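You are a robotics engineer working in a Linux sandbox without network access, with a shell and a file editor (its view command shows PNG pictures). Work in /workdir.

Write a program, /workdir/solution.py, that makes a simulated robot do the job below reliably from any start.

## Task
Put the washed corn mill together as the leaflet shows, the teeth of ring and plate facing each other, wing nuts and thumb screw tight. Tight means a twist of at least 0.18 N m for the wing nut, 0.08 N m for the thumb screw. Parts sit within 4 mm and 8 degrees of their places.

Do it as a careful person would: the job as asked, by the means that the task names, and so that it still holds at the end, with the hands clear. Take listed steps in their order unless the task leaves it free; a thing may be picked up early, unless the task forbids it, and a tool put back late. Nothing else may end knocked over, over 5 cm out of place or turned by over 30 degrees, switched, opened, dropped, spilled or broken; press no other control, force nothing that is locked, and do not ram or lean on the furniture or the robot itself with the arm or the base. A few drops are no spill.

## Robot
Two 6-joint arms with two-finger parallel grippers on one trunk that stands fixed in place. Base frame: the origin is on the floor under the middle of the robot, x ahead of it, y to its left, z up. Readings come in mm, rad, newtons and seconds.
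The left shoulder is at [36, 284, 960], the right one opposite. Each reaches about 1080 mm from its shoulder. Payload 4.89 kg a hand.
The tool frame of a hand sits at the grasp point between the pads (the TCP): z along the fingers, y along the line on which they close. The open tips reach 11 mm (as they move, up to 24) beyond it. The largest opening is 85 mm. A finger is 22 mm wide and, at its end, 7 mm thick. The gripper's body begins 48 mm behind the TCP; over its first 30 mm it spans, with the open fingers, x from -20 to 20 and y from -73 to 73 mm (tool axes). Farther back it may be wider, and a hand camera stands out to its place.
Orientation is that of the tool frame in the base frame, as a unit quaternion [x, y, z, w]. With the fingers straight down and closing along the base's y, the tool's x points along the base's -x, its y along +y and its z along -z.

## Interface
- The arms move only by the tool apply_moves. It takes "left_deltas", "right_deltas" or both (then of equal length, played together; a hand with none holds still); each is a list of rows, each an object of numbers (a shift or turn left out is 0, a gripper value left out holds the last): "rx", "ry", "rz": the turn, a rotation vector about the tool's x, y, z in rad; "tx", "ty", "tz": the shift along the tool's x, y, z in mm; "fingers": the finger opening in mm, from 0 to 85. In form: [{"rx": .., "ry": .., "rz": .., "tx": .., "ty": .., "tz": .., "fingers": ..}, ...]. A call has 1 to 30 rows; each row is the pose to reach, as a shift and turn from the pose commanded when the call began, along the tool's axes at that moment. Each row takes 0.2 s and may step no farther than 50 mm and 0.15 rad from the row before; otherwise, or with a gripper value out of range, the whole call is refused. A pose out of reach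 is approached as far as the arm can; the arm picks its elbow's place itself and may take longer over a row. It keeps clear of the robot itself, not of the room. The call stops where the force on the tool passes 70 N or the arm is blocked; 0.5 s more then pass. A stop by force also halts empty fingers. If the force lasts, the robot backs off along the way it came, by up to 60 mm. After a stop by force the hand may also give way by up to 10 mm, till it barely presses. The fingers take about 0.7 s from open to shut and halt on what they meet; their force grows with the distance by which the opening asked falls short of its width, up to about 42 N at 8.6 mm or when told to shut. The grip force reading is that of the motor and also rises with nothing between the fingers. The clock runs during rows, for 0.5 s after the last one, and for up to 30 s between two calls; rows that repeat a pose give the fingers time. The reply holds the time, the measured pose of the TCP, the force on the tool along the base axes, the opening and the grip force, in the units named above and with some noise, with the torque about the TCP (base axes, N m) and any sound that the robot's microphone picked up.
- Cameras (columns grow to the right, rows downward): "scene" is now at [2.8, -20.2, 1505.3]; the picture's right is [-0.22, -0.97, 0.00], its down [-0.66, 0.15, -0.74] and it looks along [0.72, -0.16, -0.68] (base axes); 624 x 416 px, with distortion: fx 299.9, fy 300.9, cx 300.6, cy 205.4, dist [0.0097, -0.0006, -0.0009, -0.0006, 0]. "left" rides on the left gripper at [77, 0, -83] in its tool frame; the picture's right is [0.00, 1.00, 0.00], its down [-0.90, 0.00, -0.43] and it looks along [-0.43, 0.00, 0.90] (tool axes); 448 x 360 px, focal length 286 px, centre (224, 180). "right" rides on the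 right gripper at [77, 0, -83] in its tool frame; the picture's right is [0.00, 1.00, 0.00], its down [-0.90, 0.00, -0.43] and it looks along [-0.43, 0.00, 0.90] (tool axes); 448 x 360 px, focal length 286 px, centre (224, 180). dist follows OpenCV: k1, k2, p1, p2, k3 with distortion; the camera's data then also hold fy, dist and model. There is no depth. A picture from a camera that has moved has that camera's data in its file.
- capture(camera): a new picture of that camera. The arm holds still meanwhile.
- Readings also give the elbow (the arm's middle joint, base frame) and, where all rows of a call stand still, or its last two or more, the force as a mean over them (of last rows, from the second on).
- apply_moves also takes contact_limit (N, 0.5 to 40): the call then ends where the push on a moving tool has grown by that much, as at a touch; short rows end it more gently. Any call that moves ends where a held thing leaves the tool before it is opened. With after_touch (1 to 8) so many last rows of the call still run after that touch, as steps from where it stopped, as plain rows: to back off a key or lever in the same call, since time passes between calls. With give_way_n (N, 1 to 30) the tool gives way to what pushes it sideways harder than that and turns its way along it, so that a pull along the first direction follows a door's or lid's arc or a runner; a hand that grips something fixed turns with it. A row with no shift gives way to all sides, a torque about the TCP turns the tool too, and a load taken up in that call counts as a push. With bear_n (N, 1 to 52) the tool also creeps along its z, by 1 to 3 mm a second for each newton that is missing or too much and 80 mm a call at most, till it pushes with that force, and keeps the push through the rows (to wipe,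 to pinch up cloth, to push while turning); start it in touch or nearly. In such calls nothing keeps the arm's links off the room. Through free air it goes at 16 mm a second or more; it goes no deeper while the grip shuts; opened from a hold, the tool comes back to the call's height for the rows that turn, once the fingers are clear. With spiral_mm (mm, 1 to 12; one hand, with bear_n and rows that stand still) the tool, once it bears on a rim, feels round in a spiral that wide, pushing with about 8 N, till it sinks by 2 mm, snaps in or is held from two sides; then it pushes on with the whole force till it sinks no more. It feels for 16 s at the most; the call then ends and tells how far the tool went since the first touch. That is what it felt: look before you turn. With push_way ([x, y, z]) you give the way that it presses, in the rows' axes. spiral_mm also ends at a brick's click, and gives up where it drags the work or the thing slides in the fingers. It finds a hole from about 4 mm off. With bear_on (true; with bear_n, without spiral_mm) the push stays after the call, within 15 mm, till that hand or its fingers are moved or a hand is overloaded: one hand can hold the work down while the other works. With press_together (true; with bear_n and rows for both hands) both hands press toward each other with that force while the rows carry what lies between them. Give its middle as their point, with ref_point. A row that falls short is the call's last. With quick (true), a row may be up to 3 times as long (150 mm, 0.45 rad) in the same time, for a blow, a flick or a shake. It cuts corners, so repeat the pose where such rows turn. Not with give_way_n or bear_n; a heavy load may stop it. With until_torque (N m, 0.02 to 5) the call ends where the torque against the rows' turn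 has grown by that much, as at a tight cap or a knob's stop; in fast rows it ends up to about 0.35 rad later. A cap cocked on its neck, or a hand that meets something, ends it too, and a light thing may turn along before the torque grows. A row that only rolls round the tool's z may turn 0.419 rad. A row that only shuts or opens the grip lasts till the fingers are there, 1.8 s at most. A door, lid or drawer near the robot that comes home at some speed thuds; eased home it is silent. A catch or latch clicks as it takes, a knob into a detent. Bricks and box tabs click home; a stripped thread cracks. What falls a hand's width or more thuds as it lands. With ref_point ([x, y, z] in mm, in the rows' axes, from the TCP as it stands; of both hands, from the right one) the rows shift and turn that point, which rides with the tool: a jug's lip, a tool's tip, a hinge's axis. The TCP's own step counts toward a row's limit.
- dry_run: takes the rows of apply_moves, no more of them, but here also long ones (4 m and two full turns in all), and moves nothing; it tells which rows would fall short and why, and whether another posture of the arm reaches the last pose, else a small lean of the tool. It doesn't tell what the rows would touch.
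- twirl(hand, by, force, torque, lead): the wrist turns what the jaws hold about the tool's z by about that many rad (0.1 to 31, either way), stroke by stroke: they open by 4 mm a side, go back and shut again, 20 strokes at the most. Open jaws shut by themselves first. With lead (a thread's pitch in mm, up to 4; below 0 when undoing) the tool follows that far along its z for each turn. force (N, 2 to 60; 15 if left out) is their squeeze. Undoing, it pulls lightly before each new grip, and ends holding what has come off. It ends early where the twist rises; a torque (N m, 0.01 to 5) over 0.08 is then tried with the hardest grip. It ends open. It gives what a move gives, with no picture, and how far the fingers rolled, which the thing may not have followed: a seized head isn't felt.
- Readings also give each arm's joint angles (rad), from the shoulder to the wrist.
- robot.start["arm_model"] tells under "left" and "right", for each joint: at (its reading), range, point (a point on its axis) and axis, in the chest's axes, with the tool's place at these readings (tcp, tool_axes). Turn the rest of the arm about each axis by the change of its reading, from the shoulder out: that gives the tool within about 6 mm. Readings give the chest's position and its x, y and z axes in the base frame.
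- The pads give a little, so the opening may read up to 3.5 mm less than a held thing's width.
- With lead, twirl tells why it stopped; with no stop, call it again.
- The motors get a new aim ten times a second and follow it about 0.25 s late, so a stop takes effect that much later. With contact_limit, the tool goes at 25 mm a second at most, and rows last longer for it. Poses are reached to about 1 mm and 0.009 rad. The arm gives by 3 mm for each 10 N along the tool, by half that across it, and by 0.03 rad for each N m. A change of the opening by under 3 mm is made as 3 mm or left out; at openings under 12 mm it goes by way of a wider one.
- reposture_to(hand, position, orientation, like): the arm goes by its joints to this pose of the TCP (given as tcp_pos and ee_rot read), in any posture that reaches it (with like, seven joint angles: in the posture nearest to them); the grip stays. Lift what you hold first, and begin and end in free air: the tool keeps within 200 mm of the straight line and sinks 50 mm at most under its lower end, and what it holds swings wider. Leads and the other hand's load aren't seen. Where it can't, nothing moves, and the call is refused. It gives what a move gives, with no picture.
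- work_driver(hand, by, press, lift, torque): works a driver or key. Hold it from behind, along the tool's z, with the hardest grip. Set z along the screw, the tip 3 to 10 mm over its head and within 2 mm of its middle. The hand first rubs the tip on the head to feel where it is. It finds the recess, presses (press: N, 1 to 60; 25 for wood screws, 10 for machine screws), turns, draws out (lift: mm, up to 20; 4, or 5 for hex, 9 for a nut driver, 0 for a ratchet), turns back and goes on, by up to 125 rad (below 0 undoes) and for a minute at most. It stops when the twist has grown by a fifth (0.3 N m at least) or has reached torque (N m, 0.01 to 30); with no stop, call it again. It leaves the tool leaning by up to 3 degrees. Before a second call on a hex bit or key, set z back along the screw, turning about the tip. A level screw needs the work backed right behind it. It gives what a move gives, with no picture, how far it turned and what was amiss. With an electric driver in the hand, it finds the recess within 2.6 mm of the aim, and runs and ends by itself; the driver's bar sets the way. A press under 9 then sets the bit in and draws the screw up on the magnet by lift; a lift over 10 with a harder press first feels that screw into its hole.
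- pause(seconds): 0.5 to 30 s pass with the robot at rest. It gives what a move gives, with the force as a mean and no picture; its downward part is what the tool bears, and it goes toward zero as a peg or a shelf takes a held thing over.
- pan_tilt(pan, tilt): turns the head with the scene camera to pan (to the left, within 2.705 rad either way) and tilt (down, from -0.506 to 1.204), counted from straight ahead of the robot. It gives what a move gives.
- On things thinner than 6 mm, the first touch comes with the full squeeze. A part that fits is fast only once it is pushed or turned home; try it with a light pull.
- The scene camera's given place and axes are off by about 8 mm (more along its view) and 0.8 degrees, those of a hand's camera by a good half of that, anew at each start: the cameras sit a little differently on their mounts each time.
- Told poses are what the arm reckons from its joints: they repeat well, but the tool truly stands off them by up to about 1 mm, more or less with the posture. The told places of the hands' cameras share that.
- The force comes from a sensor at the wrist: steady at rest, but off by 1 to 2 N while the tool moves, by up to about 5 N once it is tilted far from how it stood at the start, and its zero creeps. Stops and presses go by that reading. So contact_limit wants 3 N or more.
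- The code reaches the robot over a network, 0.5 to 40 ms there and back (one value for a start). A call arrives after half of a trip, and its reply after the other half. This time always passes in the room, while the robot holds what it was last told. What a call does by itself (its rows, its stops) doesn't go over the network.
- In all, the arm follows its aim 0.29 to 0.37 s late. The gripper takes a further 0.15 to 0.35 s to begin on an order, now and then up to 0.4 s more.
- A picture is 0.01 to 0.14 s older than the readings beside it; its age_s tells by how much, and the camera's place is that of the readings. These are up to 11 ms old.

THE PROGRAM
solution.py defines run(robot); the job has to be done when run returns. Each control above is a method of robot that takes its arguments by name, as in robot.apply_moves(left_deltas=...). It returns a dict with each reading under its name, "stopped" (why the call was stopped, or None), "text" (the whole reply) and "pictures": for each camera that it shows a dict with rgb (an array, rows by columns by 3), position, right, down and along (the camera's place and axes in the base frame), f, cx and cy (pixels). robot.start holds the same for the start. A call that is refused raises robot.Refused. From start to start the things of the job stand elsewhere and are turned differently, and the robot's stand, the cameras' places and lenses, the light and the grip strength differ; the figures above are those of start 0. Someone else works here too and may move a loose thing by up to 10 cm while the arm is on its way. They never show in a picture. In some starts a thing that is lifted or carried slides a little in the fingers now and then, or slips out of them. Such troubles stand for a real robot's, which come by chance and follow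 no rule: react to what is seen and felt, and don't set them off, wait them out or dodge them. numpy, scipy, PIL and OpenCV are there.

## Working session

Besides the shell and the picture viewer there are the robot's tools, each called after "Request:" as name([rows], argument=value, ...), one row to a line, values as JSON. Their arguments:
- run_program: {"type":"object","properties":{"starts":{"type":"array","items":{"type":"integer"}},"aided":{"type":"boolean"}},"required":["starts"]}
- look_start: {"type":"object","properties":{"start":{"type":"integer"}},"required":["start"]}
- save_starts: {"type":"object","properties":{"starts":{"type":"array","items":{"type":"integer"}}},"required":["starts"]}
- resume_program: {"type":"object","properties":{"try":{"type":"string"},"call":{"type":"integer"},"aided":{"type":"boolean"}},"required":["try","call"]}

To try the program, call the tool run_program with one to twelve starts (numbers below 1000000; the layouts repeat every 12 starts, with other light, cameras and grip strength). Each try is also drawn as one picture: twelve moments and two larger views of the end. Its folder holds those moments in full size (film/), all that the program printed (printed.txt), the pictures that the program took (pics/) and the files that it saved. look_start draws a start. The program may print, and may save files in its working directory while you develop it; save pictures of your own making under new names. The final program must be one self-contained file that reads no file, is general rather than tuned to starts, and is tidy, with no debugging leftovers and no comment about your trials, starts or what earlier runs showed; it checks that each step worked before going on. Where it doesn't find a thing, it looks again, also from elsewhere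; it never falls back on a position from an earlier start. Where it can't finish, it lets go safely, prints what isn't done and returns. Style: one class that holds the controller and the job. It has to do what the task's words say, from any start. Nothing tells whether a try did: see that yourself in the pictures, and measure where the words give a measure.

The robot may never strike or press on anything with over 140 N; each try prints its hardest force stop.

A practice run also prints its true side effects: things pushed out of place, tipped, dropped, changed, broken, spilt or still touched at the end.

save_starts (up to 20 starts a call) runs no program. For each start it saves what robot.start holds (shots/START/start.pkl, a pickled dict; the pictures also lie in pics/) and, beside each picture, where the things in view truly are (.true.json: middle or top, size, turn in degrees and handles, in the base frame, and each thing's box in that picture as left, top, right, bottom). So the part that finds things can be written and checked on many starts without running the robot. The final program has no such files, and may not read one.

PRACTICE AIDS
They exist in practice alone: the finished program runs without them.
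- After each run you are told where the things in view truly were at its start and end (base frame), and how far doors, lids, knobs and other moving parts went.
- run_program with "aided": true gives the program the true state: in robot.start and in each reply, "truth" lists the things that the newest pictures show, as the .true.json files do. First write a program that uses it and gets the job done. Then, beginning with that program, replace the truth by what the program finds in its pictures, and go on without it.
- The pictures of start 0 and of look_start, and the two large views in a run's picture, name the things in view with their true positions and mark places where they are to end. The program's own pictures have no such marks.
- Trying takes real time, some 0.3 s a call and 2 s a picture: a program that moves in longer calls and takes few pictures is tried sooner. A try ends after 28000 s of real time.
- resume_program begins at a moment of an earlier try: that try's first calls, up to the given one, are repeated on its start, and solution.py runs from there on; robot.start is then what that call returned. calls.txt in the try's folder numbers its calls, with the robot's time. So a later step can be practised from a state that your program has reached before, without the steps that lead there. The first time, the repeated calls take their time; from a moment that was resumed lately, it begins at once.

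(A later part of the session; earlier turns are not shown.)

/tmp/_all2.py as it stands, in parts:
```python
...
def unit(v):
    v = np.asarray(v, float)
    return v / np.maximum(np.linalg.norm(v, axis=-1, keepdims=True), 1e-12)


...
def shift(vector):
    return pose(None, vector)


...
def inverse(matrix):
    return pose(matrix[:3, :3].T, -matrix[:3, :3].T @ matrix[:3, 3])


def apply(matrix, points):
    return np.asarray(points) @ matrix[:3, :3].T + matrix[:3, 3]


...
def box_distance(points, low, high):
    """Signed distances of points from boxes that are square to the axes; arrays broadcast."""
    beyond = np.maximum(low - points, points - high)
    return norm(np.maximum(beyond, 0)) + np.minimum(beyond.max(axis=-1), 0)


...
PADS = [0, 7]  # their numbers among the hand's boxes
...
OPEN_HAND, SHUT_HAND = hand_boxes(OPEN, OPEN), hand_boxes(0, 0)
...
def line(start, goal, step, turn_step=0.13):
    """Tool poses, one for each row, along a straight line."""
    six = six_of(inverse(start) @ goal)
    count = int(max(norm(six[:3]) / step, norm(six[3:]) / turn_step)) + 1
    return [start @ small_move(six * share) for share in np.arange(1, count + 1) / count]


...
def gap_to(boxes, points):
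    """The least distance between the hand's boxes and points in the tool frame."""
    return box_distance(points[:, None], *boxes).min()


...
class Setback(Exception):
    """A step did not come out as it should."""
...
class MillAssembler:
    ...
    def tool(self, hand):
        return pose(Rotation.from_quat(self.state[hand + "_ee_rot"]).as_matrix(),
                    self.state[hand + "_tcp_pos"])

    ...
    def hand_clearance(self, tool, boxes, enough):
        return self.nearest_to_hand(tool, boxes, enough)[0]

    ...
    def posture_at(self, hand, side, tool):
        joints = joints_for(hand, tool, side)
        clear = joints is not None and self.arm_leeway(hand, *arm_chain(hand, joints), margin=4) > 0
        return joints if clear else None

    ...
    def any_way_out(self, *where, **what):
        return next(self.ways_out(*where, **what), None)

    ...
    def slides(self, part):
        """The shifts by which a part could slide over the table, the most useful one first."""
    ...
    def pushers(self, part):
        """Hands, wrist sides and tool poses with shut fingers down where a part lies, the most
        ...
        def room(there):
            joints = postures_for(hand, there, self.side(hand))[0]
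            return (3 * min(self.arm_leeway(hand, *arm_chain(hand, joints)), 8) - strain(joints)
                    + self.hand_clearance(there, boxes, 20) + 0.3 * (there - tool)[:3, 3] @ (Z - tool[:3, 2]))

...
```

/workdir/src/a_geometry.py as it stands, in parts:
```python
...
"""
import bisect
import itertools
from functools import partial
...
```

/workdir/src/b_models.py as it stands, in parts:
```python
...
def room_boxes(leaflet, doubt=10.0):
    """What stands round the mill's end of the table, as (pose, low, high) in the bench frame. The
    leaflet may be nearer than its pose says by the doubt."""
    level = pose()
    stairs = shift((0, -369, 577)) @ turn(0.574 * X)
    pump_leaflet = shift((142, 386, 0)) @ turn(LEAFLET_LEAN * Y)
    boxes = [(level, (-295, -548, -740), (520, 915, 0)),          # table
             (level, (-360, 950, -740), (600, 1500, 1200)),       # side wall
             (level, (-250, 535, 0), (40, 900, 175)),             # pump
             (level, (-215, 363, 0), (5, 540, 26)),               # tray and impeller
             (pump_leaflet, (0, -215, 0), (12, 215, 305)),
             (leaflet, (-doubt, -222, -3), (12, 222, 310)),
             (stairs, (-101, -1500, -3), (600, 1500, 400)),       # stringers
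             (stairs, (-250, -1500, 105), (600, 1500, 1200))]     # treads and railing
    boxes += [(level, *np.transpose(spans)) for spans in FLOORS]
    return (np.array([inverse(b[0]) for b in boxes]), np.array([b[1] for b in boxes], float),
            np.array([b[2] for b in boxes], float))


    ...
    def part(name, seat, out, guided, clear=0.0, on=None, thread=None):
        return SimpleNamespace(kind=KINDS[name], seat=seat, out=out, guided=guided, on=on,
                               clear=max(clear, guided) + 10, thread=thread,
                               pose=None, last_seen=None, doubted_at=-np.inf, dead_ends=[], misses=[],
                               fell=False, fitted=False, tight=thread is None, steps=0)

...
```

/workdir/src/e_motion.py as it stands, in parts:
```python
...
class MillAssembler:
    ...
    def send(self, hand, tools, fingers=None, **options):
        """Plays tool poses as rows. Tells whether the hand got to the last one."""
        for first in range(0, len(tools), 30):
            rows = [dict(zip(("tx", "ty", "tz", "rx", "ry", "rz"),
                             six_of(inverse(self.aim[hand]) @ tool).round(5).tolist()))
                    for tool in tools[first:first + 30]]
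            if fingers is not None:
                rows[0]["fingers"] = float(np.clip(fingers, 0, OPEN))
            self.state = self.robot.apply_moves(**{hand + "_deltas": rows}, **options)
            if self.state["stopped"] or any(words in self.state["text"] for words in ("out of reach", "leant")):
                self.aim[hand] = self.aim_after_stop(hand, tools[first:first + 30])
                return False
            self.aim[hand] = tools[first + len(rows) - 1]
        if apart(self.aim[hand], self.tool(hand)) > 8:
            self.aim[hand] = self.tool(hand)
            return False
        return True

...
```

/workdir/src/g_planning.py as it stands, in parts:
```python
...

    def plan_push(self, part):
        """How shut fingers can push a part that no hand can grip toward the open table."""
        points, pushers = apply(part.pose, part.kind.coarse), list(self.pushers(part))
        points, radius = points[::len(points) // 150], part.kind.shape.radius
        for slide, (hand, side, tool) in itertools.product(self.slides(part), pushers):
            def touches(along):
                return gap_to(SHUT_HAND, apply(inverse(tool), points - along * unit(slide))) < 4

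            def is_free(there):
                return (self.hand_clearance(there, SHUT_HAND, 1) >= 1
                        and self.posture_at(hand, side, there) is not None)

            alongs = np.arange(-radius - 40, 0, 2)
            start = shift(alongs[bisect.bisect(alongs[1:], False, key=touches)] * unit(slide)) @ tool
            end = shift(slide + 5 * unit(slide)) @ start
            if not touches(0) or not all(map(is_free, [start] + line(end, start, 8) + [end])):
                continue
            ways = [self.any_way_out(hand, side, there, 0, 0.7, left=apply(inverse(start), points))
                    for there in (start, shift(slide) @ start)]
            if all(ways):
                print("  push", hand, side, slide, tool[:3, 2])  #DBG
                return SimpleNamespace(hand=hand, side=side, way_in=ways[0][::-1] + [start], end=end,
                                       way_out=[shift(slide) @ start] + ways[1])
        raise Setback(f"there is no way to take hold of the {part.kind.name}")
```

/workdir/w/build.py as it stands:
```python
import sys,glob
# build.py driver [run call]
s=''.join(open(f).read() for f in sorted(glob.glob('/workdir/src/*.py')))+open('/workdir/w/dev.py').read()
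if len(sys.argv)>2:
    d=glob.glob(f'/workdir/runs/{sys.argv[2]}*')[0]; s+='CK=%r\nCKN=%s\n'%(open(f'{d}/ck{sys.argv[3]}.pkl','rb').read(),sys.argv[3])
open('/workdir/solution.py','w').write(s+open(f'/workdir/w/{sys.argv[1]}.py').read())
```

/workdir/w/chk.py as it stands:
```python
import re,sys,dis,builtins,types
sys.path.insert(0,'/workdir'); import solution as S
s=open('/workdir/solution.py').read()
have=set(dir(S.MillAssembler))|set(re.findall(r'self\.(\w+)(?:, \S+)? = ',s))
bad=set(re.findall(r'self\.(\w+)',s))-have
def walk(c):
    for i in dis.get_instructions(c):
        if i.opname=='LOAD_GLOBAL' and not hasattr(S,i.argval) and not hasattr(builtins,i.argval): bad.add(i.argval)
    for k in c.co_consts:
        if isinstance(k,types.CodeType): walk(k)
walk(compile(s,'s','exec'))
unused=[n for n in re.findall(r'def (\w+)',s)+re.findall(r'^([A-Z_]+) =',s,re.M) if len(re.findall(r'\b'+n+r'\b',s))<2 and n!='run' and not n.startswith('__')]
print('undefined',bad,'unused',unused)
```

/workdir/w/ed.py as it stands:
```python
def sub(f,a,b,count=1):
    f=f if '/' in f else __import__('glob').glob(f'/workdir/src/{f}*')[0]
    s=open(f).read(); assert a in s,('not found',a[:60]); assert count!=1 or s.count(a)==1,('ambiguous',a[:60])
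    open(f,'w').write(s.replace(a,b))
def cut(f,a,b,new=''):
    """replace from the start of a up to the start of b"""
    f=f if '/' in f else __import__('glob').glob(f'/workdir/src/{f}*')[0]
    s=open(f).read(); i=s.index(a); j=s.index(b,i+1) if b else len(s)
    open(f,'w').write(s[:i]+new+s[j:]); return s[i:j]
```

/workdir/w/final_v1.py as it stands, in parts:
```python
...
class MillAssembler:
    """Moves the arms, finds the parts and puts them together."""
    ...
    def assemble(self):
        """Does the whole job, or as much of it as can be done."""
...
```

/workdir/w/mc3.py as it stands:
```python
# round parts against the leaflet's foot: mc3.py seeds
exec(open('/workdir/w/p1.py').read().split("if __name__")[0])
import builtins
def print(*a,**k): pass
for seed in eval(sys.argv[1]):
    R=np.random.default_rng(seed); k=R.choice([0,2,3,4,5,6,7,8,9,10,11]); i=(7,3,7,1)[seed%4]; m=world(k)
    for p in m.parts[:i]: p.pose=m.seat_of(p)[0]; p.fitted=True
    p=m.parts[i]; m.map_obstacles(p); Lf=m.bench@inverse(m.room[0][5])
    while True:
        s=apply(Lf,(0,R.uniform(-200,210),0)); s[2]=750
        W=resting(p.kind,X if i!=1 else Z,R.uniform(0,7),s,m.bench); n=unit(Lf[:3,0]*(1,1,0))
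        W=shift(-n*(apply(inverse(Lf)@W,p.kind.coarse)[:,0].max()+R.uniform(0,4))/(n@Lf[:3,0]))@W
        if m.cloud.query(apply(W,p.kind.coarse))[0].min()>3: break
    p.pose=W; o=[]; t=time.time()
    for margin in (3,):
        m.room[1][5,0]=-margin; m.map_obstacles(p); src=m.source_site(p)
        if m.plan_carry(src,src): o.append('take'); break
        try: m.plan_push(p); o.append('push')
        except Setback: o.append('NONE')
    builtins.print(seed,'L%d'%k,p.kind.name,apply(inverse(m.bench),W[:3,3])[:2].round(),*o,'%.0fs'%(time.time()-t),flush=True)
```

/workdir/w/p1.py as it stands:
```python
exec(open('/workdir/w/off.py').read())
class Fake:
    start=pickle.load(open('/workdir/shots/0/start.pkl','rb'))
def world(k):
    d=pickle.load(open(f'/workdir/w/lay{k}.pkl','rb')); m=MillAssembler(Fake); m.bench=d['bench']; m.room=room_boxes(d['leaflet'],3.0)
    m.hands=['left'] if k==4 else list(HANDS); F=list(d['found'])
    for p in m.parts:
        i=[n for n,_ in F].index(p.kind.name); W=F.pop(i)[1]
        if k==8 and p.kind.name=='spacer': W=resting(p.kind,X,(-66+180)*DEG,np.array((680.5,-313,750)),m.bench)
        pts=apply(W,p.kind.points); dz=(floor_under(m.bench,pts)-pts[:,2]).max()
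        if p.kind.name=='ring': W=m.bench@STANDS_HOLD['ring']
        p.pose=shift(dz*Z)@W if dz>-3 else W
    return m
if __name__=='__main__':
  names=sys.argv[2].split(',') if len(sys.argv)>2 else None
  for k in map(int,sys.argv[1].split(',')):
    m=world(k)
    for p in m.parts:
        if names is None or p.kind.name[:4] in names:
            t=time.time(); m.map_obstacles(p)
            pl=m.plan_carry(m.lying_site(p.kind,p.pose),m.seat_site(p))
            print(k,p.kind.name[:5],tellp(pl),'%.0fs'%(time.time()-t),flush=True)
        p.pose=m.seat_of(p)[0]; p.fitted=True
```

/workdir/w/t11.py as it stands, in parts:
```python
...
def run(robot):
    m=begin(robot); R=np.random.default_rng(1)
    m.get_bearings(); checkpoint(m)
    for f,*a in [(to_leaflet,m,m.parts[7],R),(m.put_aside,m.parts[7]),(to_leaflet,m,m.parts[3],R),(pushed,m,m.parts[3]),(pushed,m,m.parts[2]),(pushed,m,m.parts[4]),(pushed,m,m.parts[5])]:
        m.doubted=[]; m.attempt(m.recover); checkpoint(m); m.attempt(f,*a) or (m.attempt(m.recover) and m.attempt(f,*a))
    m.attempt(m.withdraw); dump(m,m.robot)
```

```bash
cd /workdir; for d in runs/037*; do echo == $d; grep -E "^leaflet|LEAFLET|NO SITE|PUSH| push|expect|examined|Setback|stopped|leant|closed|laid|Error" $d/log.txt | sed 's/; the commanded.*//; s/ up \[[^]]*\]//; s/apply_moves //' | cut -c1-130; done
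```

```text
== runs/037_start118
leaflet 0.57 [205.57 -313.15 2.59 -0.06 0.52 0.23]
examined spacer 2 0.84 at [-143.4 -294. 13.] err [-1.1 -0.7 -0.8]
TO LEAFLET spacer r 6.8 w27 ox5 d2.5 | lean24 az4 s1 c4.8 | lean24 az-158 s1 c1.9
 closed 27.2 26.8 43.5 [1.1 -0.9 0.2]
[63] stopped in row 8 (right hand): the force on the tool changed by as much as was asked
 laid [-0.56 -0.08 -0.21] [-1. 1.6 0.3]
examined spacer 2 0.68 at [192.7 -306.2 13.1] err [-0. -1.5 -0.7]
 closed 27.2 26.8 43.8 [-1.1 1.1 0.6]
[85] stopped in row 7 (right hand): the force on the tool changed by as much as was asked
 laid [-0.32 -0.74 -0.54] [-0.5 0.8 1.2]
examined spacer 2 0.86 at [-128.2 108.9 12.6] err [2.1 -1.9 -1.2]
examined collar 2 0.63 at [-191. -242.5 18.2] err [0.5 -2. -1.6]
TO LEAFLET collar r 9.1 w21 ox4 d2.5 | lean44 az80 s1 c4.4 | lean44 az-159 s1 c1.6
 closed 21.8 20.8 43.6 [1.1 -0.1 2.8]
 laid [-0.13 -0.1 -0.1] [-3. 2.3 3.5]
examined collar 2 0.48 at [228.5 -449.3 9.3] err [1. -1.9 -1.5]
PUSH collar
Setback: there is no way to take hold of the collar.
examined collar 2 0.5 at [227.5 -448.6 11.4] err [0.1 -1.1 0.5]
PUSH collar
Setback: there is no way to take hold of the collar.
examined plate 2 0.58 at [99.5 -162.3 7.6] err [0.5 -1.2 -2.3]
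PUSH plate
 push right 1 [-58.03 -15.25 0.01] [0.24 -0.1 -0.97]
expect at [36.4 -179.5 10.4] err [-6.7 -12.2 0.5]
examined plate 2 0.57 at [43.5 -168.8 7.7] err [0.5 -1.5 -2.1]
examined yoke 2 0.68 at [-104.5 209.9 18.] err [0.3 -0. -0.8]
PUSH yoke
 push right 1 [0.15 30. 0.] [0.01 -0.02 -1.]
[151] stopped in row 9 (right hand): the force on the tool changed by as much as was asked
expect at [-104. 238.5 19.] err [-2.1 17.6 0.2]
examined yoke 2 0.64 at [-102. 220.6 18.2] err [-0.2 -0.4 -0.6]
examined wing nut 2 0.59 at [-232.1 -180.8 14.8] err [0.8 -0.2 -1.]
PUSH wing nut
 push right 1 [51.81 -30.25 -0.01] [-0. -0.02 -1.]
expect at [-176.1 -212.9 16.7] err [5.6 -5.5 0.9]
examined wing nut 2 0.56 at [-181.5 -208.5 14.3] err [0.2 -1.1 -1.5]
== runs/037_start123
leaflet 0.58 [168.62 -344.14 3.09 -0.04 0.51 0.13]
examined spacer 2 0.83 at [-252.1 -92.2 13.3] err [-0.9 -0. 0.5]
TO LEAFLET spacer r 7.5 w27 ox-5 d2.5 | lean17 az-129 s1 c1.7 | lean17 az145 s1 c1.7
 closed 27.2 26.0 20.5 [0.5 0.1 2.1]
 laid [-0.3 -0.7 -0.57] [-1.4 0.2 3.9]
examined spacer 2 0.66 at [156.5 -337.1 13.5] err [-0.7 -0.6 0.5]
Setback: the plate seems to have been moved.
examined spacer 2 0.68 at [156.6 -336.8 13.] err [-0.6 -0.4 0.]
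 closed 27.2 26.9 20.8 [0.6 0.2 1.7]
[88] stopped in row 7 (right hand): the force on the tool changed by as much as was asked
 laid [-0.4 -0. 0.16] [0.6 -0.4 0.6]
examined spacer 2 0.85 at [-92.1 151.1 13.2] err [-0.4 0. 0.2]
examined collar 2 0.65 at [-277. 168.6 10.5] err [-1.3 -0.1 0.6]
TO LEAFLET collar r 8.5 w21 ox-7 d2.5 | lean17 az122 s1 c3.2 | lean19 az169 s1 c0.6
 closed 21.8 22.1 20.4 [-0.5 0.4 -0.5]
[115] stopped in row 7 (right hand): the force on the tool changed by as much as was asked
 laid [0.49 -0.5 0.14] [0.2 -0.3 1.5]
examined collar 2 0.77 at [164.8 -413.9 10.5] err [-0.6 -0.5 0.5]
PUSH collar
 push right 1 [-52.02 -29.91 0.02] [0.76 0.32 -0.56]
expect at [108.2 -446.9 11.1] err [-57.2 -33.3 1.2]
examined collar 2 0.0 
examined collar 2 0.74 at [164.6 -414. 10.3] err [-0.8 -0.6 0.3]
examined plate 2 0.28 at [247.7 -113.2 27.7] err [404.9 -318.9 14.7]
PUSH plate
Setback: there is no way to take hold of the plate.
examined plate 2 0.0 
examined plate 2 0.6 at [-158.9 204.9 12.1] err [-1.1 -0.1 -0.8]
PUSH plate
 push right 1 [7.71 -28.99 0.] [0.5 -0.66 -0.56]
expect at [-149.7 171.3 13.3] err [8. -31.7 4.4]
examined plate 2 0.62 at [-158.7 202.7 8.2] err [-0.9 -0.2 -0.7]
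examined plate 2 0.62 at [-158.6 202.8 8.2] err [-0.8 -0.2 -0.7]
examined yoke 2 0.7 at [-100. 251.5 17.9] err [-0.2 0.4 -0.]
PUSH yoke
 push right 1 [-21.17 21.25 0.] [0.01 -0.02 -1.]
expect at [-125. 276.2 18.9] err [-26.1 24.1 0.9]
examined yoke 2 0.71 at [-99.8 252.5 17.9] err [-0.9 0.4 -0.]
examined yoke 2 0.7 at [-99.8 252.4 17.9] err [-0.9 0.3 -0.1]
examined wing nut 2 0.59 at [-262.8 -37.2 7.6] err [-0.5 0. 0.7]
Setback: the auger seems to have been moved.
examined wing nut 2 0.62 at [-262.8 -37.2 7.3] err [-0.5 0.1 0.4]
PUSH wing nut
 push right 1 [-0.11 -60. 0.01] [0. -0.02 -1.]
[219] stopped in row 11 (right hand): the force on the tool changed by as much as was asked
expect at [-262.3 -71.5 8.9] err [-7. -11.3 2.1]
examined wing nut 2 0.65 at [-255. -60.5 7.2] err [0.3 -0.3 0.3]
== runs/037_start128
leaflet 0.57 [133.77 -321.53 2.23 -0.06 0.52 0.23]
examined spacer 0 0.0 
examined spacer 2 0.75 at [-199.7 -283.4 20.9] err [0.4 0.3 -0.2]
TO LEAFLET spacer r 7.1 w27 ox-5 d2.5 | lean4 az-65 s1 c6.0 | lean4 az-158 s1 c1.3
 closed 27.2 26.6 32.9 [-0.2 0. 0.5]
[87] stopped in row 8 (right hand): the force on the tool changed by as much as was asked
 laid [-0.45 -0.8 0.32] [1. 0.2 1.]
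examined spacer 2 0.62 at [121.8 -314.4 13.5] err [-0.1 -0.8 0.3]
Setback: the yoke seems to have been moved.
examined spacer 2 0.57 at [121.6 -313.6 13.6] err [-0.3 -0.1 0.5]
 closed 27.2 25.5 32.8 [0.4 0.1 0.8]
[117] stopped in row 7 (right hand): the force on the tool changed by as much as was asked
 laid [-0.12 -0.15 0.46] [0.8 0.3 2.1]
examined spacer 2 0.77 at [-128.4 -143.6 12.7] err [0.7 0.1 -0.5]
Setback: the auger seems to have been moved.
examined collar 2 0.63 at [-156.9 53.4 10.5] err [-0.7 1.1 -0.7]
TO LEAFLET collar r 15.3 w26 ox0 d2.5 | lean16 az51 s1 c0.7 | lean10 az-165 s1 c1.1
 closed 26.35035464055388 21.1 32.6 [-0.6 0. 1.8]
[145] stopped in row 8 (right hand): the force on the tool changed by as much as was asked
 laid [0.12 0.29 1.41] [0.7 0. 1.9]
examined collar 2 0.55 at [141.6 -392.8 8.8] err [0.7 -0.2 -1.3]
PUSH collar
 push right 1 [-42.42 42.44 0.01] [0.42 0.72 -0.56]
expect at [95.4 -346.7 11.2] err [-45.5 45.9 1.]
examined collar 2 0.0 
examined collar 2 0.6 at [141.8 -393. 9.] err [0.9 -0.5 -1.2]
examined plate 2 0.45 at [-113.7 -25.3 8.2] err [0.4 0.4 -0.9]
PUSH plate
 push left 1 [14.99 -25.98 -0.] [-0.04 -0.64 -0.77]
expect at [-95.7 -55.5 10.2] err [4.4 -6.8 1.]
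examined plate 2 0.48 at [-99.7 -48.7 8.2] err [0.4 -0. -0.9]
examined yoke 2 0.61 at [147.3 74.3 17.5] err [-0.5 1.9 -0.7]
PUSH yoke
 push left 1 [-20.01 -34.64 0.] [0.47 -0.58 -0.67]
expect at [124.9 35.2 19.9] err [-6.9 -0.2 1.7]
examined yoke 2 0.52 at [132.1 37.9 18.3] err [0.3 2.4 0.1]
Setback: the collar seems to have been moved.
examined yoke 2 0.62 at [131.9 38.1 17.5] err [0. 2.7 -0.7]
PUSH yoke
Setback: there is no way to take hold of the yoke.
examined wing nut 2 0.61 at [-129.6 -343.9 6.5] err [0.5 0.8 -0.6]
PUSH wing nut
 push right 1 [-7.76 28.98 0.] [0.01 -0.01 -1.]
expect at [-138.6 -310.1 7.3] err [-4.5 10.5 0.2]
examined wing nut 2 0.6 at [-133.7 -320.4 6.4] err [0.4 0.3 -0.7]
```

```bash
cd /workdir && grep -h "^found plate" runs/037_start123/log.txt runs/035_start111/log.txt | cut -c1-140; grep -h "^found spacer" runs/037_start128/log.txt runs/034_start116/log.txt | cut -c1-140; grep -h "^found" runs/03[3457]*/log.txt | grep -E "at \[(1[6-9][0-9]|2[0-9][0-9])" | cut -c1-120; cat > /tmp/e7.py <<'EOF'
exec(open('/workdir/w/ed.py').read())
sub('b_','''             (pump_leaflet, (0, -215, 0), (12, 215, 305)),
             (leaflet, (-doubt, -222, -3), (12, 222, 310)),
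''','''             (pump_leaflet, (0, -215, 0), (140, 215, 305)),       # the leaflets with their props
             (leaflet, (-doubt, -222, -3), (140, 222, 310)),
''')
cut('g_','    def plan_push(self, part):',None,'''    def push_with(self, hand, side, tool, points, slide):
        """The push by which shut fingers, coming along a line through a pose, slide a part that is given
        by its points; None if they would only graze it or have no room."""
        def is_free(there):
            return (self.hand_clearance(there, SHUT_HAND, 1) >= 1
                    and self.posture_at(hand, side, there) is not None)

        offsets = np.arange(-120, 1, 3)[:, None] * unit(slide)
        local = apply(inverse(tool), points - offsets[:, None])
        pads = SHUT_HAND[0][PADS].min(axis=0), SHUT_HAND[1][PADS].max(axis=0)
        biting = np.nonzero(box_distance(local, *pads).min(axis=1) < -3)[0]
        if not len(biting):
            return None
        end = shift(offsets[biting[0]] + slide - 3 * unit(slide)) @ tool
        if not is_free(end) or not is_free(shift(-slide) @ end):
            return None
        clear = next((n for n in range(biting[0], 0, -1) if gap_to(SHUT_HAND, local[n]) > 3), 0)
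        start = shift(offsets[clear]) @ tool
        if gap_to(SHUT_HAND, local[clear]) <= 3 or not all(map(is_free, line(end, start, 8)[::-1])):
            return None
        way_in, way_out = (self.any_way_out(hand, side, there, 0, 0.7, left=local[clear])
                           for there in (start, shift(slide) @ start))
        if not (way_in and way_out):
            return None
        print("  push", hand, side, slide, tool[:3, 2])  #DBG
        return SimpleNamespace(hand=hand, side=side, way_in=way_in[::-1] + [start], end=end,
                               way_out=[shift(slide) @ start] + way_out)

    def plan_push(self, part):
        """How shut fingers can push a part that no hand can grip toward the open table."""
        points = apply(part.pose, part.kind.coarse)
        for slide, pusher in itertools.product(self.slides(part), self.pushers(part)):
            push = self.push_with(*pusher, points[::len(points) // 150], slide)
            if push is not None:
                return push
        raise Setback(f"there is no way to take hold of the {part.kind.name}")
''')
sub('a_','import bisect\n','')
EOF
python /tmp/e7.py;  export OMP_NUM_THREADS=1; (timeout 500 python w/mc3.py "[1,4,11,12,19,27]" > /tmp/m1.txt 2>&1 & timeout 500 python w/mc3.py "[30,31,35,42,47,7]" > /tmp/m2.txt 2>&1; wait); cat /tmp/m1.txt /tmp/m2.txt
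```

```text
found plate [0.18] at [248.4 -118. 28.7] up [0.88 0.22 0.42] err [454.6 -318.7 -7.3]
found plate [0.31 0.19 0. 0.] 
found plate [0.29 0.29 0.21 0.2 0.1 0.1] 
found plate [0.46] at [-160.2 205.6 13.] up [0.34 -0.13 -0.93] err [-2.4 0.6 0.]
found plate [0.14 0.12 0.11 0.1 0.09 0.06 0. 0.] 
found plate [0.14 0.1 0.02 0.01 0.01 0. 0.] 
found plate [0.03 0.03 0.02 0. 0. 0. 0. 0.] 
found plate [0.49] at [-207. 200.6 34.] up [0.08 -1. -0.01]
found spacer [0.22] at [248. -80.5 11.2] up [0.97 0.03 -0.22] err [448.1 203.1 -10.]
found spacer [0.25 0.22 0.06 0.01 0. 0.] 
found spacer [0.28 0.27 0.17 0.15 0.11 0.1 0.09 0.06] 
found spacer [0.41] at [-199.2 -286. 19.8] up [0.99 -0.03 -0.13] err [0.9 -2.3 -1.3]
found spacer [0.28] at [258. -85. 11.7] up [0.16 -0.73 -0.66]
found spacer [0.66] at [-201.9 -282.1 20.8] up [1. -0. -0.07]
found ring [0. 0.19] at [242.8 163.8 16.5] up [0.77 0.18 0.61]
found ring [0. 0.38] at [286.2 179.7 29.5] up [0.99 0. -0.14]
found ring [0. 0.26] at [230.9 175.1 22.6] up [0.14 -0.92 0.36]
found ring [0. 0.46] at [267.1 3.8 29.2] up [-0.77 0.35 -0.53]
found ring [0. 0.2] at [273.2 234.6 26.6] up [0.7 0.07 0.71]
found ring [0. 0.38] at [283.7 -3.1 14.7] up [0.77 -0.12 -0.62]
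found ring [0. 0.2] at [293.5 255.9 4.6] up [0.02 -0.66 -0.75]
found spacer [0.27] at [269.5 -86.4 0.2] up [-0.21 0.71 -0.67]
found spacer [0.28] at [258. -85. 11.7] up [0.16 -0.73 -0.66]
found plate [0.18] at [248.4 -118. 28.7] up [0.88 0.22 0.42] err [454.6 -318.7 -7.3]
found collar [0.59] at [164.6 -413.8 10.8] up [1. -0. 0.03] err [-0.8 -0.4 0.9]
found spacer [0.22] at [248. -80.5 11.2] up [0.97 0.03 -0.22] err [448.1 203.1 -10.]
1 L6 collar [216. -30.] NONE 1s
4 L8 spacer [ 123. -314.] push 15s
11 L2 ring [ 140. -266.] push 1s
12 L7 spacer [166. -54.] NONE 1s
19 L7 ring [148. -65.] NONE 1s
27 L0 ring [ 188. -335.] NONE 1s
30 L2 spacer [ 151. -297.] push 10s
31 L7 ring [ 193. -414.] NONE 1s
35 L2 ring [ 133. -282.] push 1s
42 L0 spacer [ 225. -294.] NONE 1s
47 L2 ring [ 159. -164.] push 2s
7 L11 ring [216. -77.] NONE 0s
```

```bash
cd /workdir && ls src w && cat w/final.py
```

```text
src:
a_geometry.py
b_models.py
c_arm.py
d_vision.py
e_motion.py
f_looking.py
g_planning.py
h_handling.py
i_threads.py
j_job.py

w:
a.png
at.py
b.png
b1.py
ba0.py
build.py
c1.py
c2.py
c2.sh
c3.py
cal.pkl
chk.py
cl.py
d1.py
d2.py
d3.py
dev.py
dr.sh
e1.py
e2.py
e3.py
e4.py
ed.py
final.py
final_v1.py
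geo.py
i1.py
ih.py
ih2.py
kin.py
l1.py
lay0.pkl
lay10.pkl
lay11.pkl
lay2.pkl
lay3.pkl
lay4.pkl
lay5.pkl
lay6.pkl
lay7.pkl
lay8.pkl
lay9.pkl
lf.py
lf2.py
lg.sh
lib0.py
m1.py
m2.py
m3.py
m4.py
m4lib.py
m5.py
mc.py
mc2.py
mc3.py
mont.py
moved.py
nuts.py
o1.txt
o2.txt
o24.png
o26.png
o27.png
o28.png
o29.png
o30.png
o31.png
o32.png
o33.png
o34.png
o35.png
off.py
old_solution.py
p1.py
p2.py
p3.py
p4.py
p5.py
p6.py
p7.py
r1.py
seg.sh
short.sh
src_034
sum.sh
sv.py
t1.py
t10.py
t11.py
t2.py
t3.py
t4.py
t5.py
t6.py
t7.py
t8.py
t9.py
tr.py
v1.py
view.py
x1.py
import glob
s=''.join(l for f in sorted(glob.glob('/workdir/src/*.py')) for l in open(f) if not l.rstrip().endswith('#DBG'))
open('/workdir/solution.py','w').write(s+'\n\ndef run(robot):\n    MillAssembler(robot).assemble()\n')
```

```bash
cd /workdir && wc -l src/*.py && cat w/t11.py && diff <(python - <<'E'
import glob
s=''.join(l for f in sorted(glob.glob('/workdir/src/*.py')) for l in open(f) if not l.rstrip().endswith('#DBG'))
print(s+'\n\ndef run(robot):\n    MillAssembler(robot).assemble()')
E
) w/final_v1.py | head -250
```

```text
   268 src/a_geometry.py
   263 src/b_models.py
   337 src/c_arm.py
   510 src/d_vision.py
   240 src/e_motion.py
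   370 src/f_looking.py
   384 src/g_planning.py
   285 src/h_handling.py
    88 src/i_threads.py
   123 src/j_job.py
  2868 total

def to_leaflet(m,p,R):
    m.examine(p); m.map_obstacles(p); Lf=m.bench@inverse(m.room[0][5]); src=m.source_site(p)
    for _ in range(25):
        s=apply(Lf,(0,R.uniform(-190,200),0)); s[2]=750
        W=resting(p.kind,X if abs(p.pose[2,2])<0.5 else Z,R.uniform(0,7),s,m.bench); n=unit(Lf[:3,0]*(1,1,0))
        W=shift(-n*(apply(inverse(Lf)@W,p.kind.coarse)[:,0].max()+2)/(n@Lf[:3,0]))@W
        if m.cloud.query(apply(W,p.kind.coarse))[0].min()<8 or apply(inverse(m.bench),W[:3,3])[1]<-470: continue
        pl=m.plan_carry(src,m.lying_site(p.kind,W))
        if pl: break
    else: return print('NO SITE')
    print('TO LEAFLET',p.kind.name,tellp(pl))
    for v in (pl.take,pl.put): m.find_ways(v,m.best_way_out)
    m.take(p,pl.take); m.lay_down(pl.put)
def pushed(m,p):
    m.examine(p); print('PUSH',p.kind.name); m.push_aside(p); print('expect',err(m,p.kind,p.pose)); m.examine(p)
def run(robot):
    m=begin(robot); R=np.random.default_rng(1)
    m.get_bearings(); checkpoint(m)
    for f,*a in [(to_leaflet,m,m.parts[7],R),(m.put_aside,m.parts[7]),(to_leaflet,m,m.parts[3],R),(pushed,m,m.parts[3]),(pushed,m,m.parts[2]),(pushed,m,m.parts[4]),(pushed,m,m.parts[5])]:
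        m.doubted=[]; m.attempt(m.recover); checkpoint(m); m.attempt(f,*a) or (m.attempt(m.recover) and m.attempt(f,*a))
    m.attempt(m.withdraw); dump(m,m.robot)
12a13
> import bisect
294,296c295,296
< def room_boxes(leaflet, doubt=10.0):
<     """What stands round the mill's end of the table, as (pose, low, high) in the bench frame. The
<     leaflet may be nearer than its pose says by the doubt."""
---
> def room_boxes(leaflet):
>     """What stands round the mill's end of the table, as (pose, low, high) in the bench frame."""
304,305c304,305
<              (pump_leaflet, (0, -215, 0), (140, 215, 305)),       # the leaflets with their props
<              (leaflet, (-doubt, -222, -3), (140, 222, 310)),
---
>              (pump_leaflet, (0, -215, 0), (12, 215, 305)),
>              (leaflet, (-10, -222, 0), (12, 222, 310)),
490d489
< LEAFLET = solid([block((0, 1), (-210, 210), (0, 297), "paper")], 3)
1758,1766d1756
<     def measure_leaflet(self, where, views):
<         """Fits the leaflet's pose closely, so that the fingers can get at a part that lies at its foot.
<         It is taken as a little steeper than it is, which leaves more room at its top."""
<         blockers = self.placed()[:2]
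<         where = fit_pose(LEAFLET, where, views, (8, 8, 3, 1e-3, 0.03, 0.04), (8, 5, 3, 2, 1.2, 0.8), blockers,
<                          pivot=where @ turn(-LEAFLET_LEAN * Y))
<         if support(LEAFLET, where, views, blockers) > 0.48:
<             self.room = room_boxes(inverse(self.bench) @ where @ turn(-0.03 * Y), doubt=3.0)
< 
1774,1778c1764,1765
<         leaflet = find_leaflet(views, self.bench)
<         self.room = room_boxes(leaflet)
<         views += self.scan(SCAN_POINTS)
<         self.measure_leaflet(self.bench @ leaflet, views)
<         self.find_in(views)
---
>         self.room = room_boxes(find_leaflet(views, self.bench))
>         self.find_in(views + self.scan(SCAN_POINTS))
2318,2344d2304
<     def push_with(self, hand, side, tool, points, slide):
<         """The push by which shut fingers, coming along a line through a pose, slide a part that is given
<         by its points; None if they would only graze it or have no room."""
<         def is_free(there):
<             return (self.hand_clearance(there, SHUT_HAND, 1) >= 1
<                     and self.posture_at(hand, side, there) is not None)
< 
<         offsets = np.arange(-120, 1, 3)[:, None] * unit(slide)
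<         local = apply(inverse(tool), points - offsets[:, None])
<         pads = SHUT_HAND[0][PADS].min(axis=0), SHUT_HAND[1][PADS].max(axis=0)
<         biting = np.nonzero(box_distance(local, *pads).min(axis=1) < -3)[0]
<         if not len(biting):
<             return None
<         end = shift(offsets[biting[0]] + slide - 3 * unit(slide)) @ tool
<         if not is_free(end) or not is_free(shift(-slide) @ end):
<             return None
<         clear = next((n for n in range(biting[0], 0, -1) if gap_to(SHUT_HAND, local[n]) > 3), 0)
<         start = shift(offsets[clear]) @ tool
<         if gap_to(SHUT_HAND, local[clear]) <= 3 or not all(map(is_free, line(end, start, 8)[::-1])):
<             return None
<         way_in, way_out = (self.any_way_out(hand, side, there, 0, 0.7, left=local[clear])
<                            for there in (start, shift(slide) @ start))
<         if not (way_in and way_out):
<             return None
<         return SimpleNamespace(hand=hand, side=side, way_in=way_in[::-1] + [start], end=end,
<                                way_out=[shift(slide) @ start] + way_out)
< 
2347,2351c2307,2326
<         points = apply(part.pose, part.kind.coarse)
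<         for slide, pusher in itertools.product(self.slides(part), self.pushers(part)):
<             push = self.push_with(*pusher, points[::len(points) // 150], slide)
<             if push is not None:
<                 return push
---
>         points, pushers = apply(part.pose, part.kind.coarse), list(self.pushers(part))
>         points, radius = points[::len(points) // 150], part.kind.shape.radius
>         for slide, (hand, side, tool) in itertools.product(self.slides(part), pushers):
>             def touches(along):
>                 return gap_to(SHUT_HAND, apply(inverse(tool), points - along * unit(slide))) < 4
> 
>             def is_free(there):
>                 return (self.hand_clearance(there, SHUT_HAND, 1) >= 1
>                         and self.posture_at(hand, side, there) is not None)
> 
>             alongs = np.arange(-radius - 40, 0, 2)
>             start = shift(alongs[bisect.bisect(alongs[1:], False, key=touches)] * unit(slide)) @ tool
>             end = shift(slide + 5 * unit(slide)) @ start
>             if not touches(0) or not all(map(is_free, [start] + line(end, start, 8) + [end])):
>                 continue
>             ways = [self.any_way_out(hand, side, there, 0, 0.7, left=apply(inverse(start), points))
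>                     for there in (start, shift(slide) @ start)]
>             if all(ways):
>                 return SimpleNamespace(hand=hand, side=side, way_in=ways[0][::-1] + [start], end=end,
>                                        way_out=[shift(slide) @ start] + ways[1])
```

```bash
cd /workdir && export OMP_NUM_THREADS=1 && python w/build.py t11 && python w/chk.py; cat w/p4.py; timeout 560 python w/p4.py 8,0,11 2>&1 | tail -50
```

```text
undefined {'CKN'} unused ['assemble', 'true_world']
exec(open('/workdir/w/p1.py').read().split("if __name__")[0])
import builtins
V=len(sys.argv)>2
def print(*a,**k):
    if V: builtins.print(*a,**k,flush=True)
# p4.py 3,8:4,6:5 [v]
for a in sys.argv[1].split(','):
    k,*only=map(int,a.split(':')); m=world(k)
    for i,p in enumerate(m.parts):
        if not only or i in only:
            t=time.time(); o=[]
            def aside(q):
                m.map_obstacles(q); pl,_=m.plan_move(q,True); o.append('aside %s %s'%(q.kind.name,tellp(pl)))
                if pl: q.pose=pl.put.pose
            for q in m.in_the_way(p): aside(q)
            for hop in range(5):
                m.map_obstacles(p); pl,seat=m.plan_move(p,False)
                if pl is None:
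                    try: aside(m.hindrance(p)); continue
                    except Setback as e: o.append(str(e)); break
                if seat: o.append(tellp(pl)); break
                p.pose=pl.put.pose; o.append('VIA '+tellp(pl)+' up%s'%p.pose[2,:3].round(1))
            if len(o)>1 or pl is None or pl.cost>8 or V: builtins.print(k,i,p.kind.name[:5],' >> '.join(o),'%.0fs'%(time.time()-t),flush=True)
        p.pose=m.seat_of(p)[0]; p.fitted=True
8 2 plate VIA l 3.6 w58 ox-5 d11.0 | lean54 az-162 s1 c3.7 | lean35 az-90 s1 c6.0 up[0. 1. 0.] >> l 2.3 w24 ox8 d11.0 | lean14 az89 s1 c6.0 | lean21 az133 s1 c5.1 6s
8 4 yoke VIA l 17.0 w24 ox-8 d2.5 | lean49 az155 s1 c1.4 | lean50 az-156 s1 c1.6 up[0. 0. 1.] >> l 1.2 w21 ox-2 d11.0 | lean15 az-60 s1 c6.0 | lean15 az89 s1 c6.0 5s
8 5 wing  VIA r 9.8 w30 ox4 d4.5 | lean10 az42 s1 c3.3 | lean9 az-145 s1 c3.3 up[ 0. -1.  0.] >> l 7.3 w34 ox-5 d4.5 | lean59 az89 s1 c1.4 | lean30 az104 s1 c2.2 11s
8 8 crank aside lid l 1.7 w23 ox0 d11.0 | lean29 az150 s1 c6.0 | lean29 az179 s1 c6.0 >> r 1.5 w26 ox2 d11.0 | lean8 az90 s1 c5.3 | lean10 az89 s1 c5.8 6s
8 9 thumb l 8.8 w23 ox-9 d4.5 | lean54 az104 s1 c0.8 | lean49 az179 s1 c4.3 4s
8 12 cup r 8.6 w60 ox-2 d7.0 | lean75 az-104 s-1 c6.0 | lean74 az179 s-1 c3.4 6s
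0 2 plate VIA l 8.2 w58 ox8 d4.5 | lean48 az118 s1 c3.5 | lean70 az179 s-1 c3.5 up[ 0. -1.  0.] >> l 2.3 w24 ox8 d11.0 | lean14 az0 s1 c6.0 | lean21 az133 s1 c5.1 6s
0 5 wing  VIA r 4.1 w34 ox5 d4.5 | lean10 az122 s1 c2.3 | lean10 az119 s1 c3.5 up[0. 1. 0.] >> r 6.7 w34 ox-8 d4.5 | lean65 az-60 s1 c4.4 | lean24 az-150 s1 c2.2 7s
0 6 wing  VIA l 9.8 w20 ox9 d7.0 | lean19 az175 s1 c3.8 | lean19 az59 s1 c1.9 up[0. 1. 0.] >> r 5.2 w34 ox-8 d7.0 | lean55 az149 s1 c2.5 | lean35 az179 s1 c6.0 9s
0 7 space VIA r 9.6 w28 ox-3 d4.5 | lean28 az-147 s1 c3.9 | lean19 az-80 s1 c6.0 up[-0.  1. -0.] >> r 3.3 w27 ox-8 d7.0 | lean4 az-120 s1 c5.0 | lean4 az-90 s1 c2.8 12s
0 8 crank aside lid r 1.0 w23 ox-0 d11.0 | lean9 az-176 s1 c6.0 | lean9 az179 s1 c6.0 >> r 1.5 w26 ox2 d11.0 | lean8 az89 s1 c5.3 | lean10 az89 s1 c5.8 6s
0 9 thumb VIA r 5.1 w23 ox0 d2.5 | lean0 az34 s1 c3.8 | lean3 az-60 s1 c2.8 up[ 0.   1.  -0.2] >> r 7.2 w23 ox-9 d4.5 | lean63 az-60 s1 c2.1 | lean40 az179 s1 c5.0 6s
0 12 cup l 8.7 w60 ox0 d7.0 | lean68 az120 s-1 c6.0 | lean70 az179 s-1 c1.6 7s
11 2 plate VIA r 2.5 w24 ox0 d4.5 | lean16 az-164 s1 c6.0 | lean15 az89 s1 c5.8 up[0. 0. 1.] >> l 4.4 w24 ox8 d7.0 | lean45 az-105 s1 c5.9 | lean45 az89 s1 c5.2 7s
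11 3 colla r 8.5 w21 ox-7 d2.5 | lean26 az-102 s1 c0.8 | lean28 az118 s1 c3.1 9s
11 4 yoke VIA l 1.0 w21 ox0 d11.0 | lean10 az81 s1 c6.0 | lean10 az-120 s1 c6.0 up[0. 0. 1.] >> r 1.1 w21 ox-2 d11.0 | lean10 az-120 s1 c6.0 | lean9 az-90 s1 c6.0 4s
11 5 wing  VIA l 9.5 w20 ox6 d4.5 | lean19 az-151 s1 c2.9 | lean19 az119 s1 c3.0 up[ 0. -1.  0.] >> r 7.4 w34 ox-8 d4.5 | lean65 az-150 s-1 c4.4 | lean24 az-150 s1 c2.2 10s
11 6 wing  VIA r 8.7 w20 ox-6 d4.5 | lean9 az69 s1 c3.6 | lean9 az-60 s1 c3.7 up[0. 1. 0.] >> l 5.2 w34 ox-8 d7.0 | lean59 az-150 s1 c2.9 | lean29 az179 s1 c6.0 6s
11 8 crank aside lid r 1.3 w23 ox0 d11.0 | lean20 az-134 s1 c6.0 | lean20 az-165 s1 c6.0 >> r 1.5 w26 ox2 d11.0 | lean8 az91 s1 c5.2 | lean10 az89 s1 c5.8 7s
11 9 thumb VIA r 5.1 w23 ox0 d2.5 | lean0 az-35 s1 c3.7 | lean3 az-120 s1 c2.8 up[ 0.   1.  -0.2] >> r 7.6 w23 ox-9 d4.5 | lean53 az-120 s1 c1.7 | lean49 az179 s1 c4.3 5s
11 12 cup r 8.9 w60 ox0 d7.0 | lean71 az-177 s-1 c6.0 | lean69 az179 s-1 c1.6 6s
```

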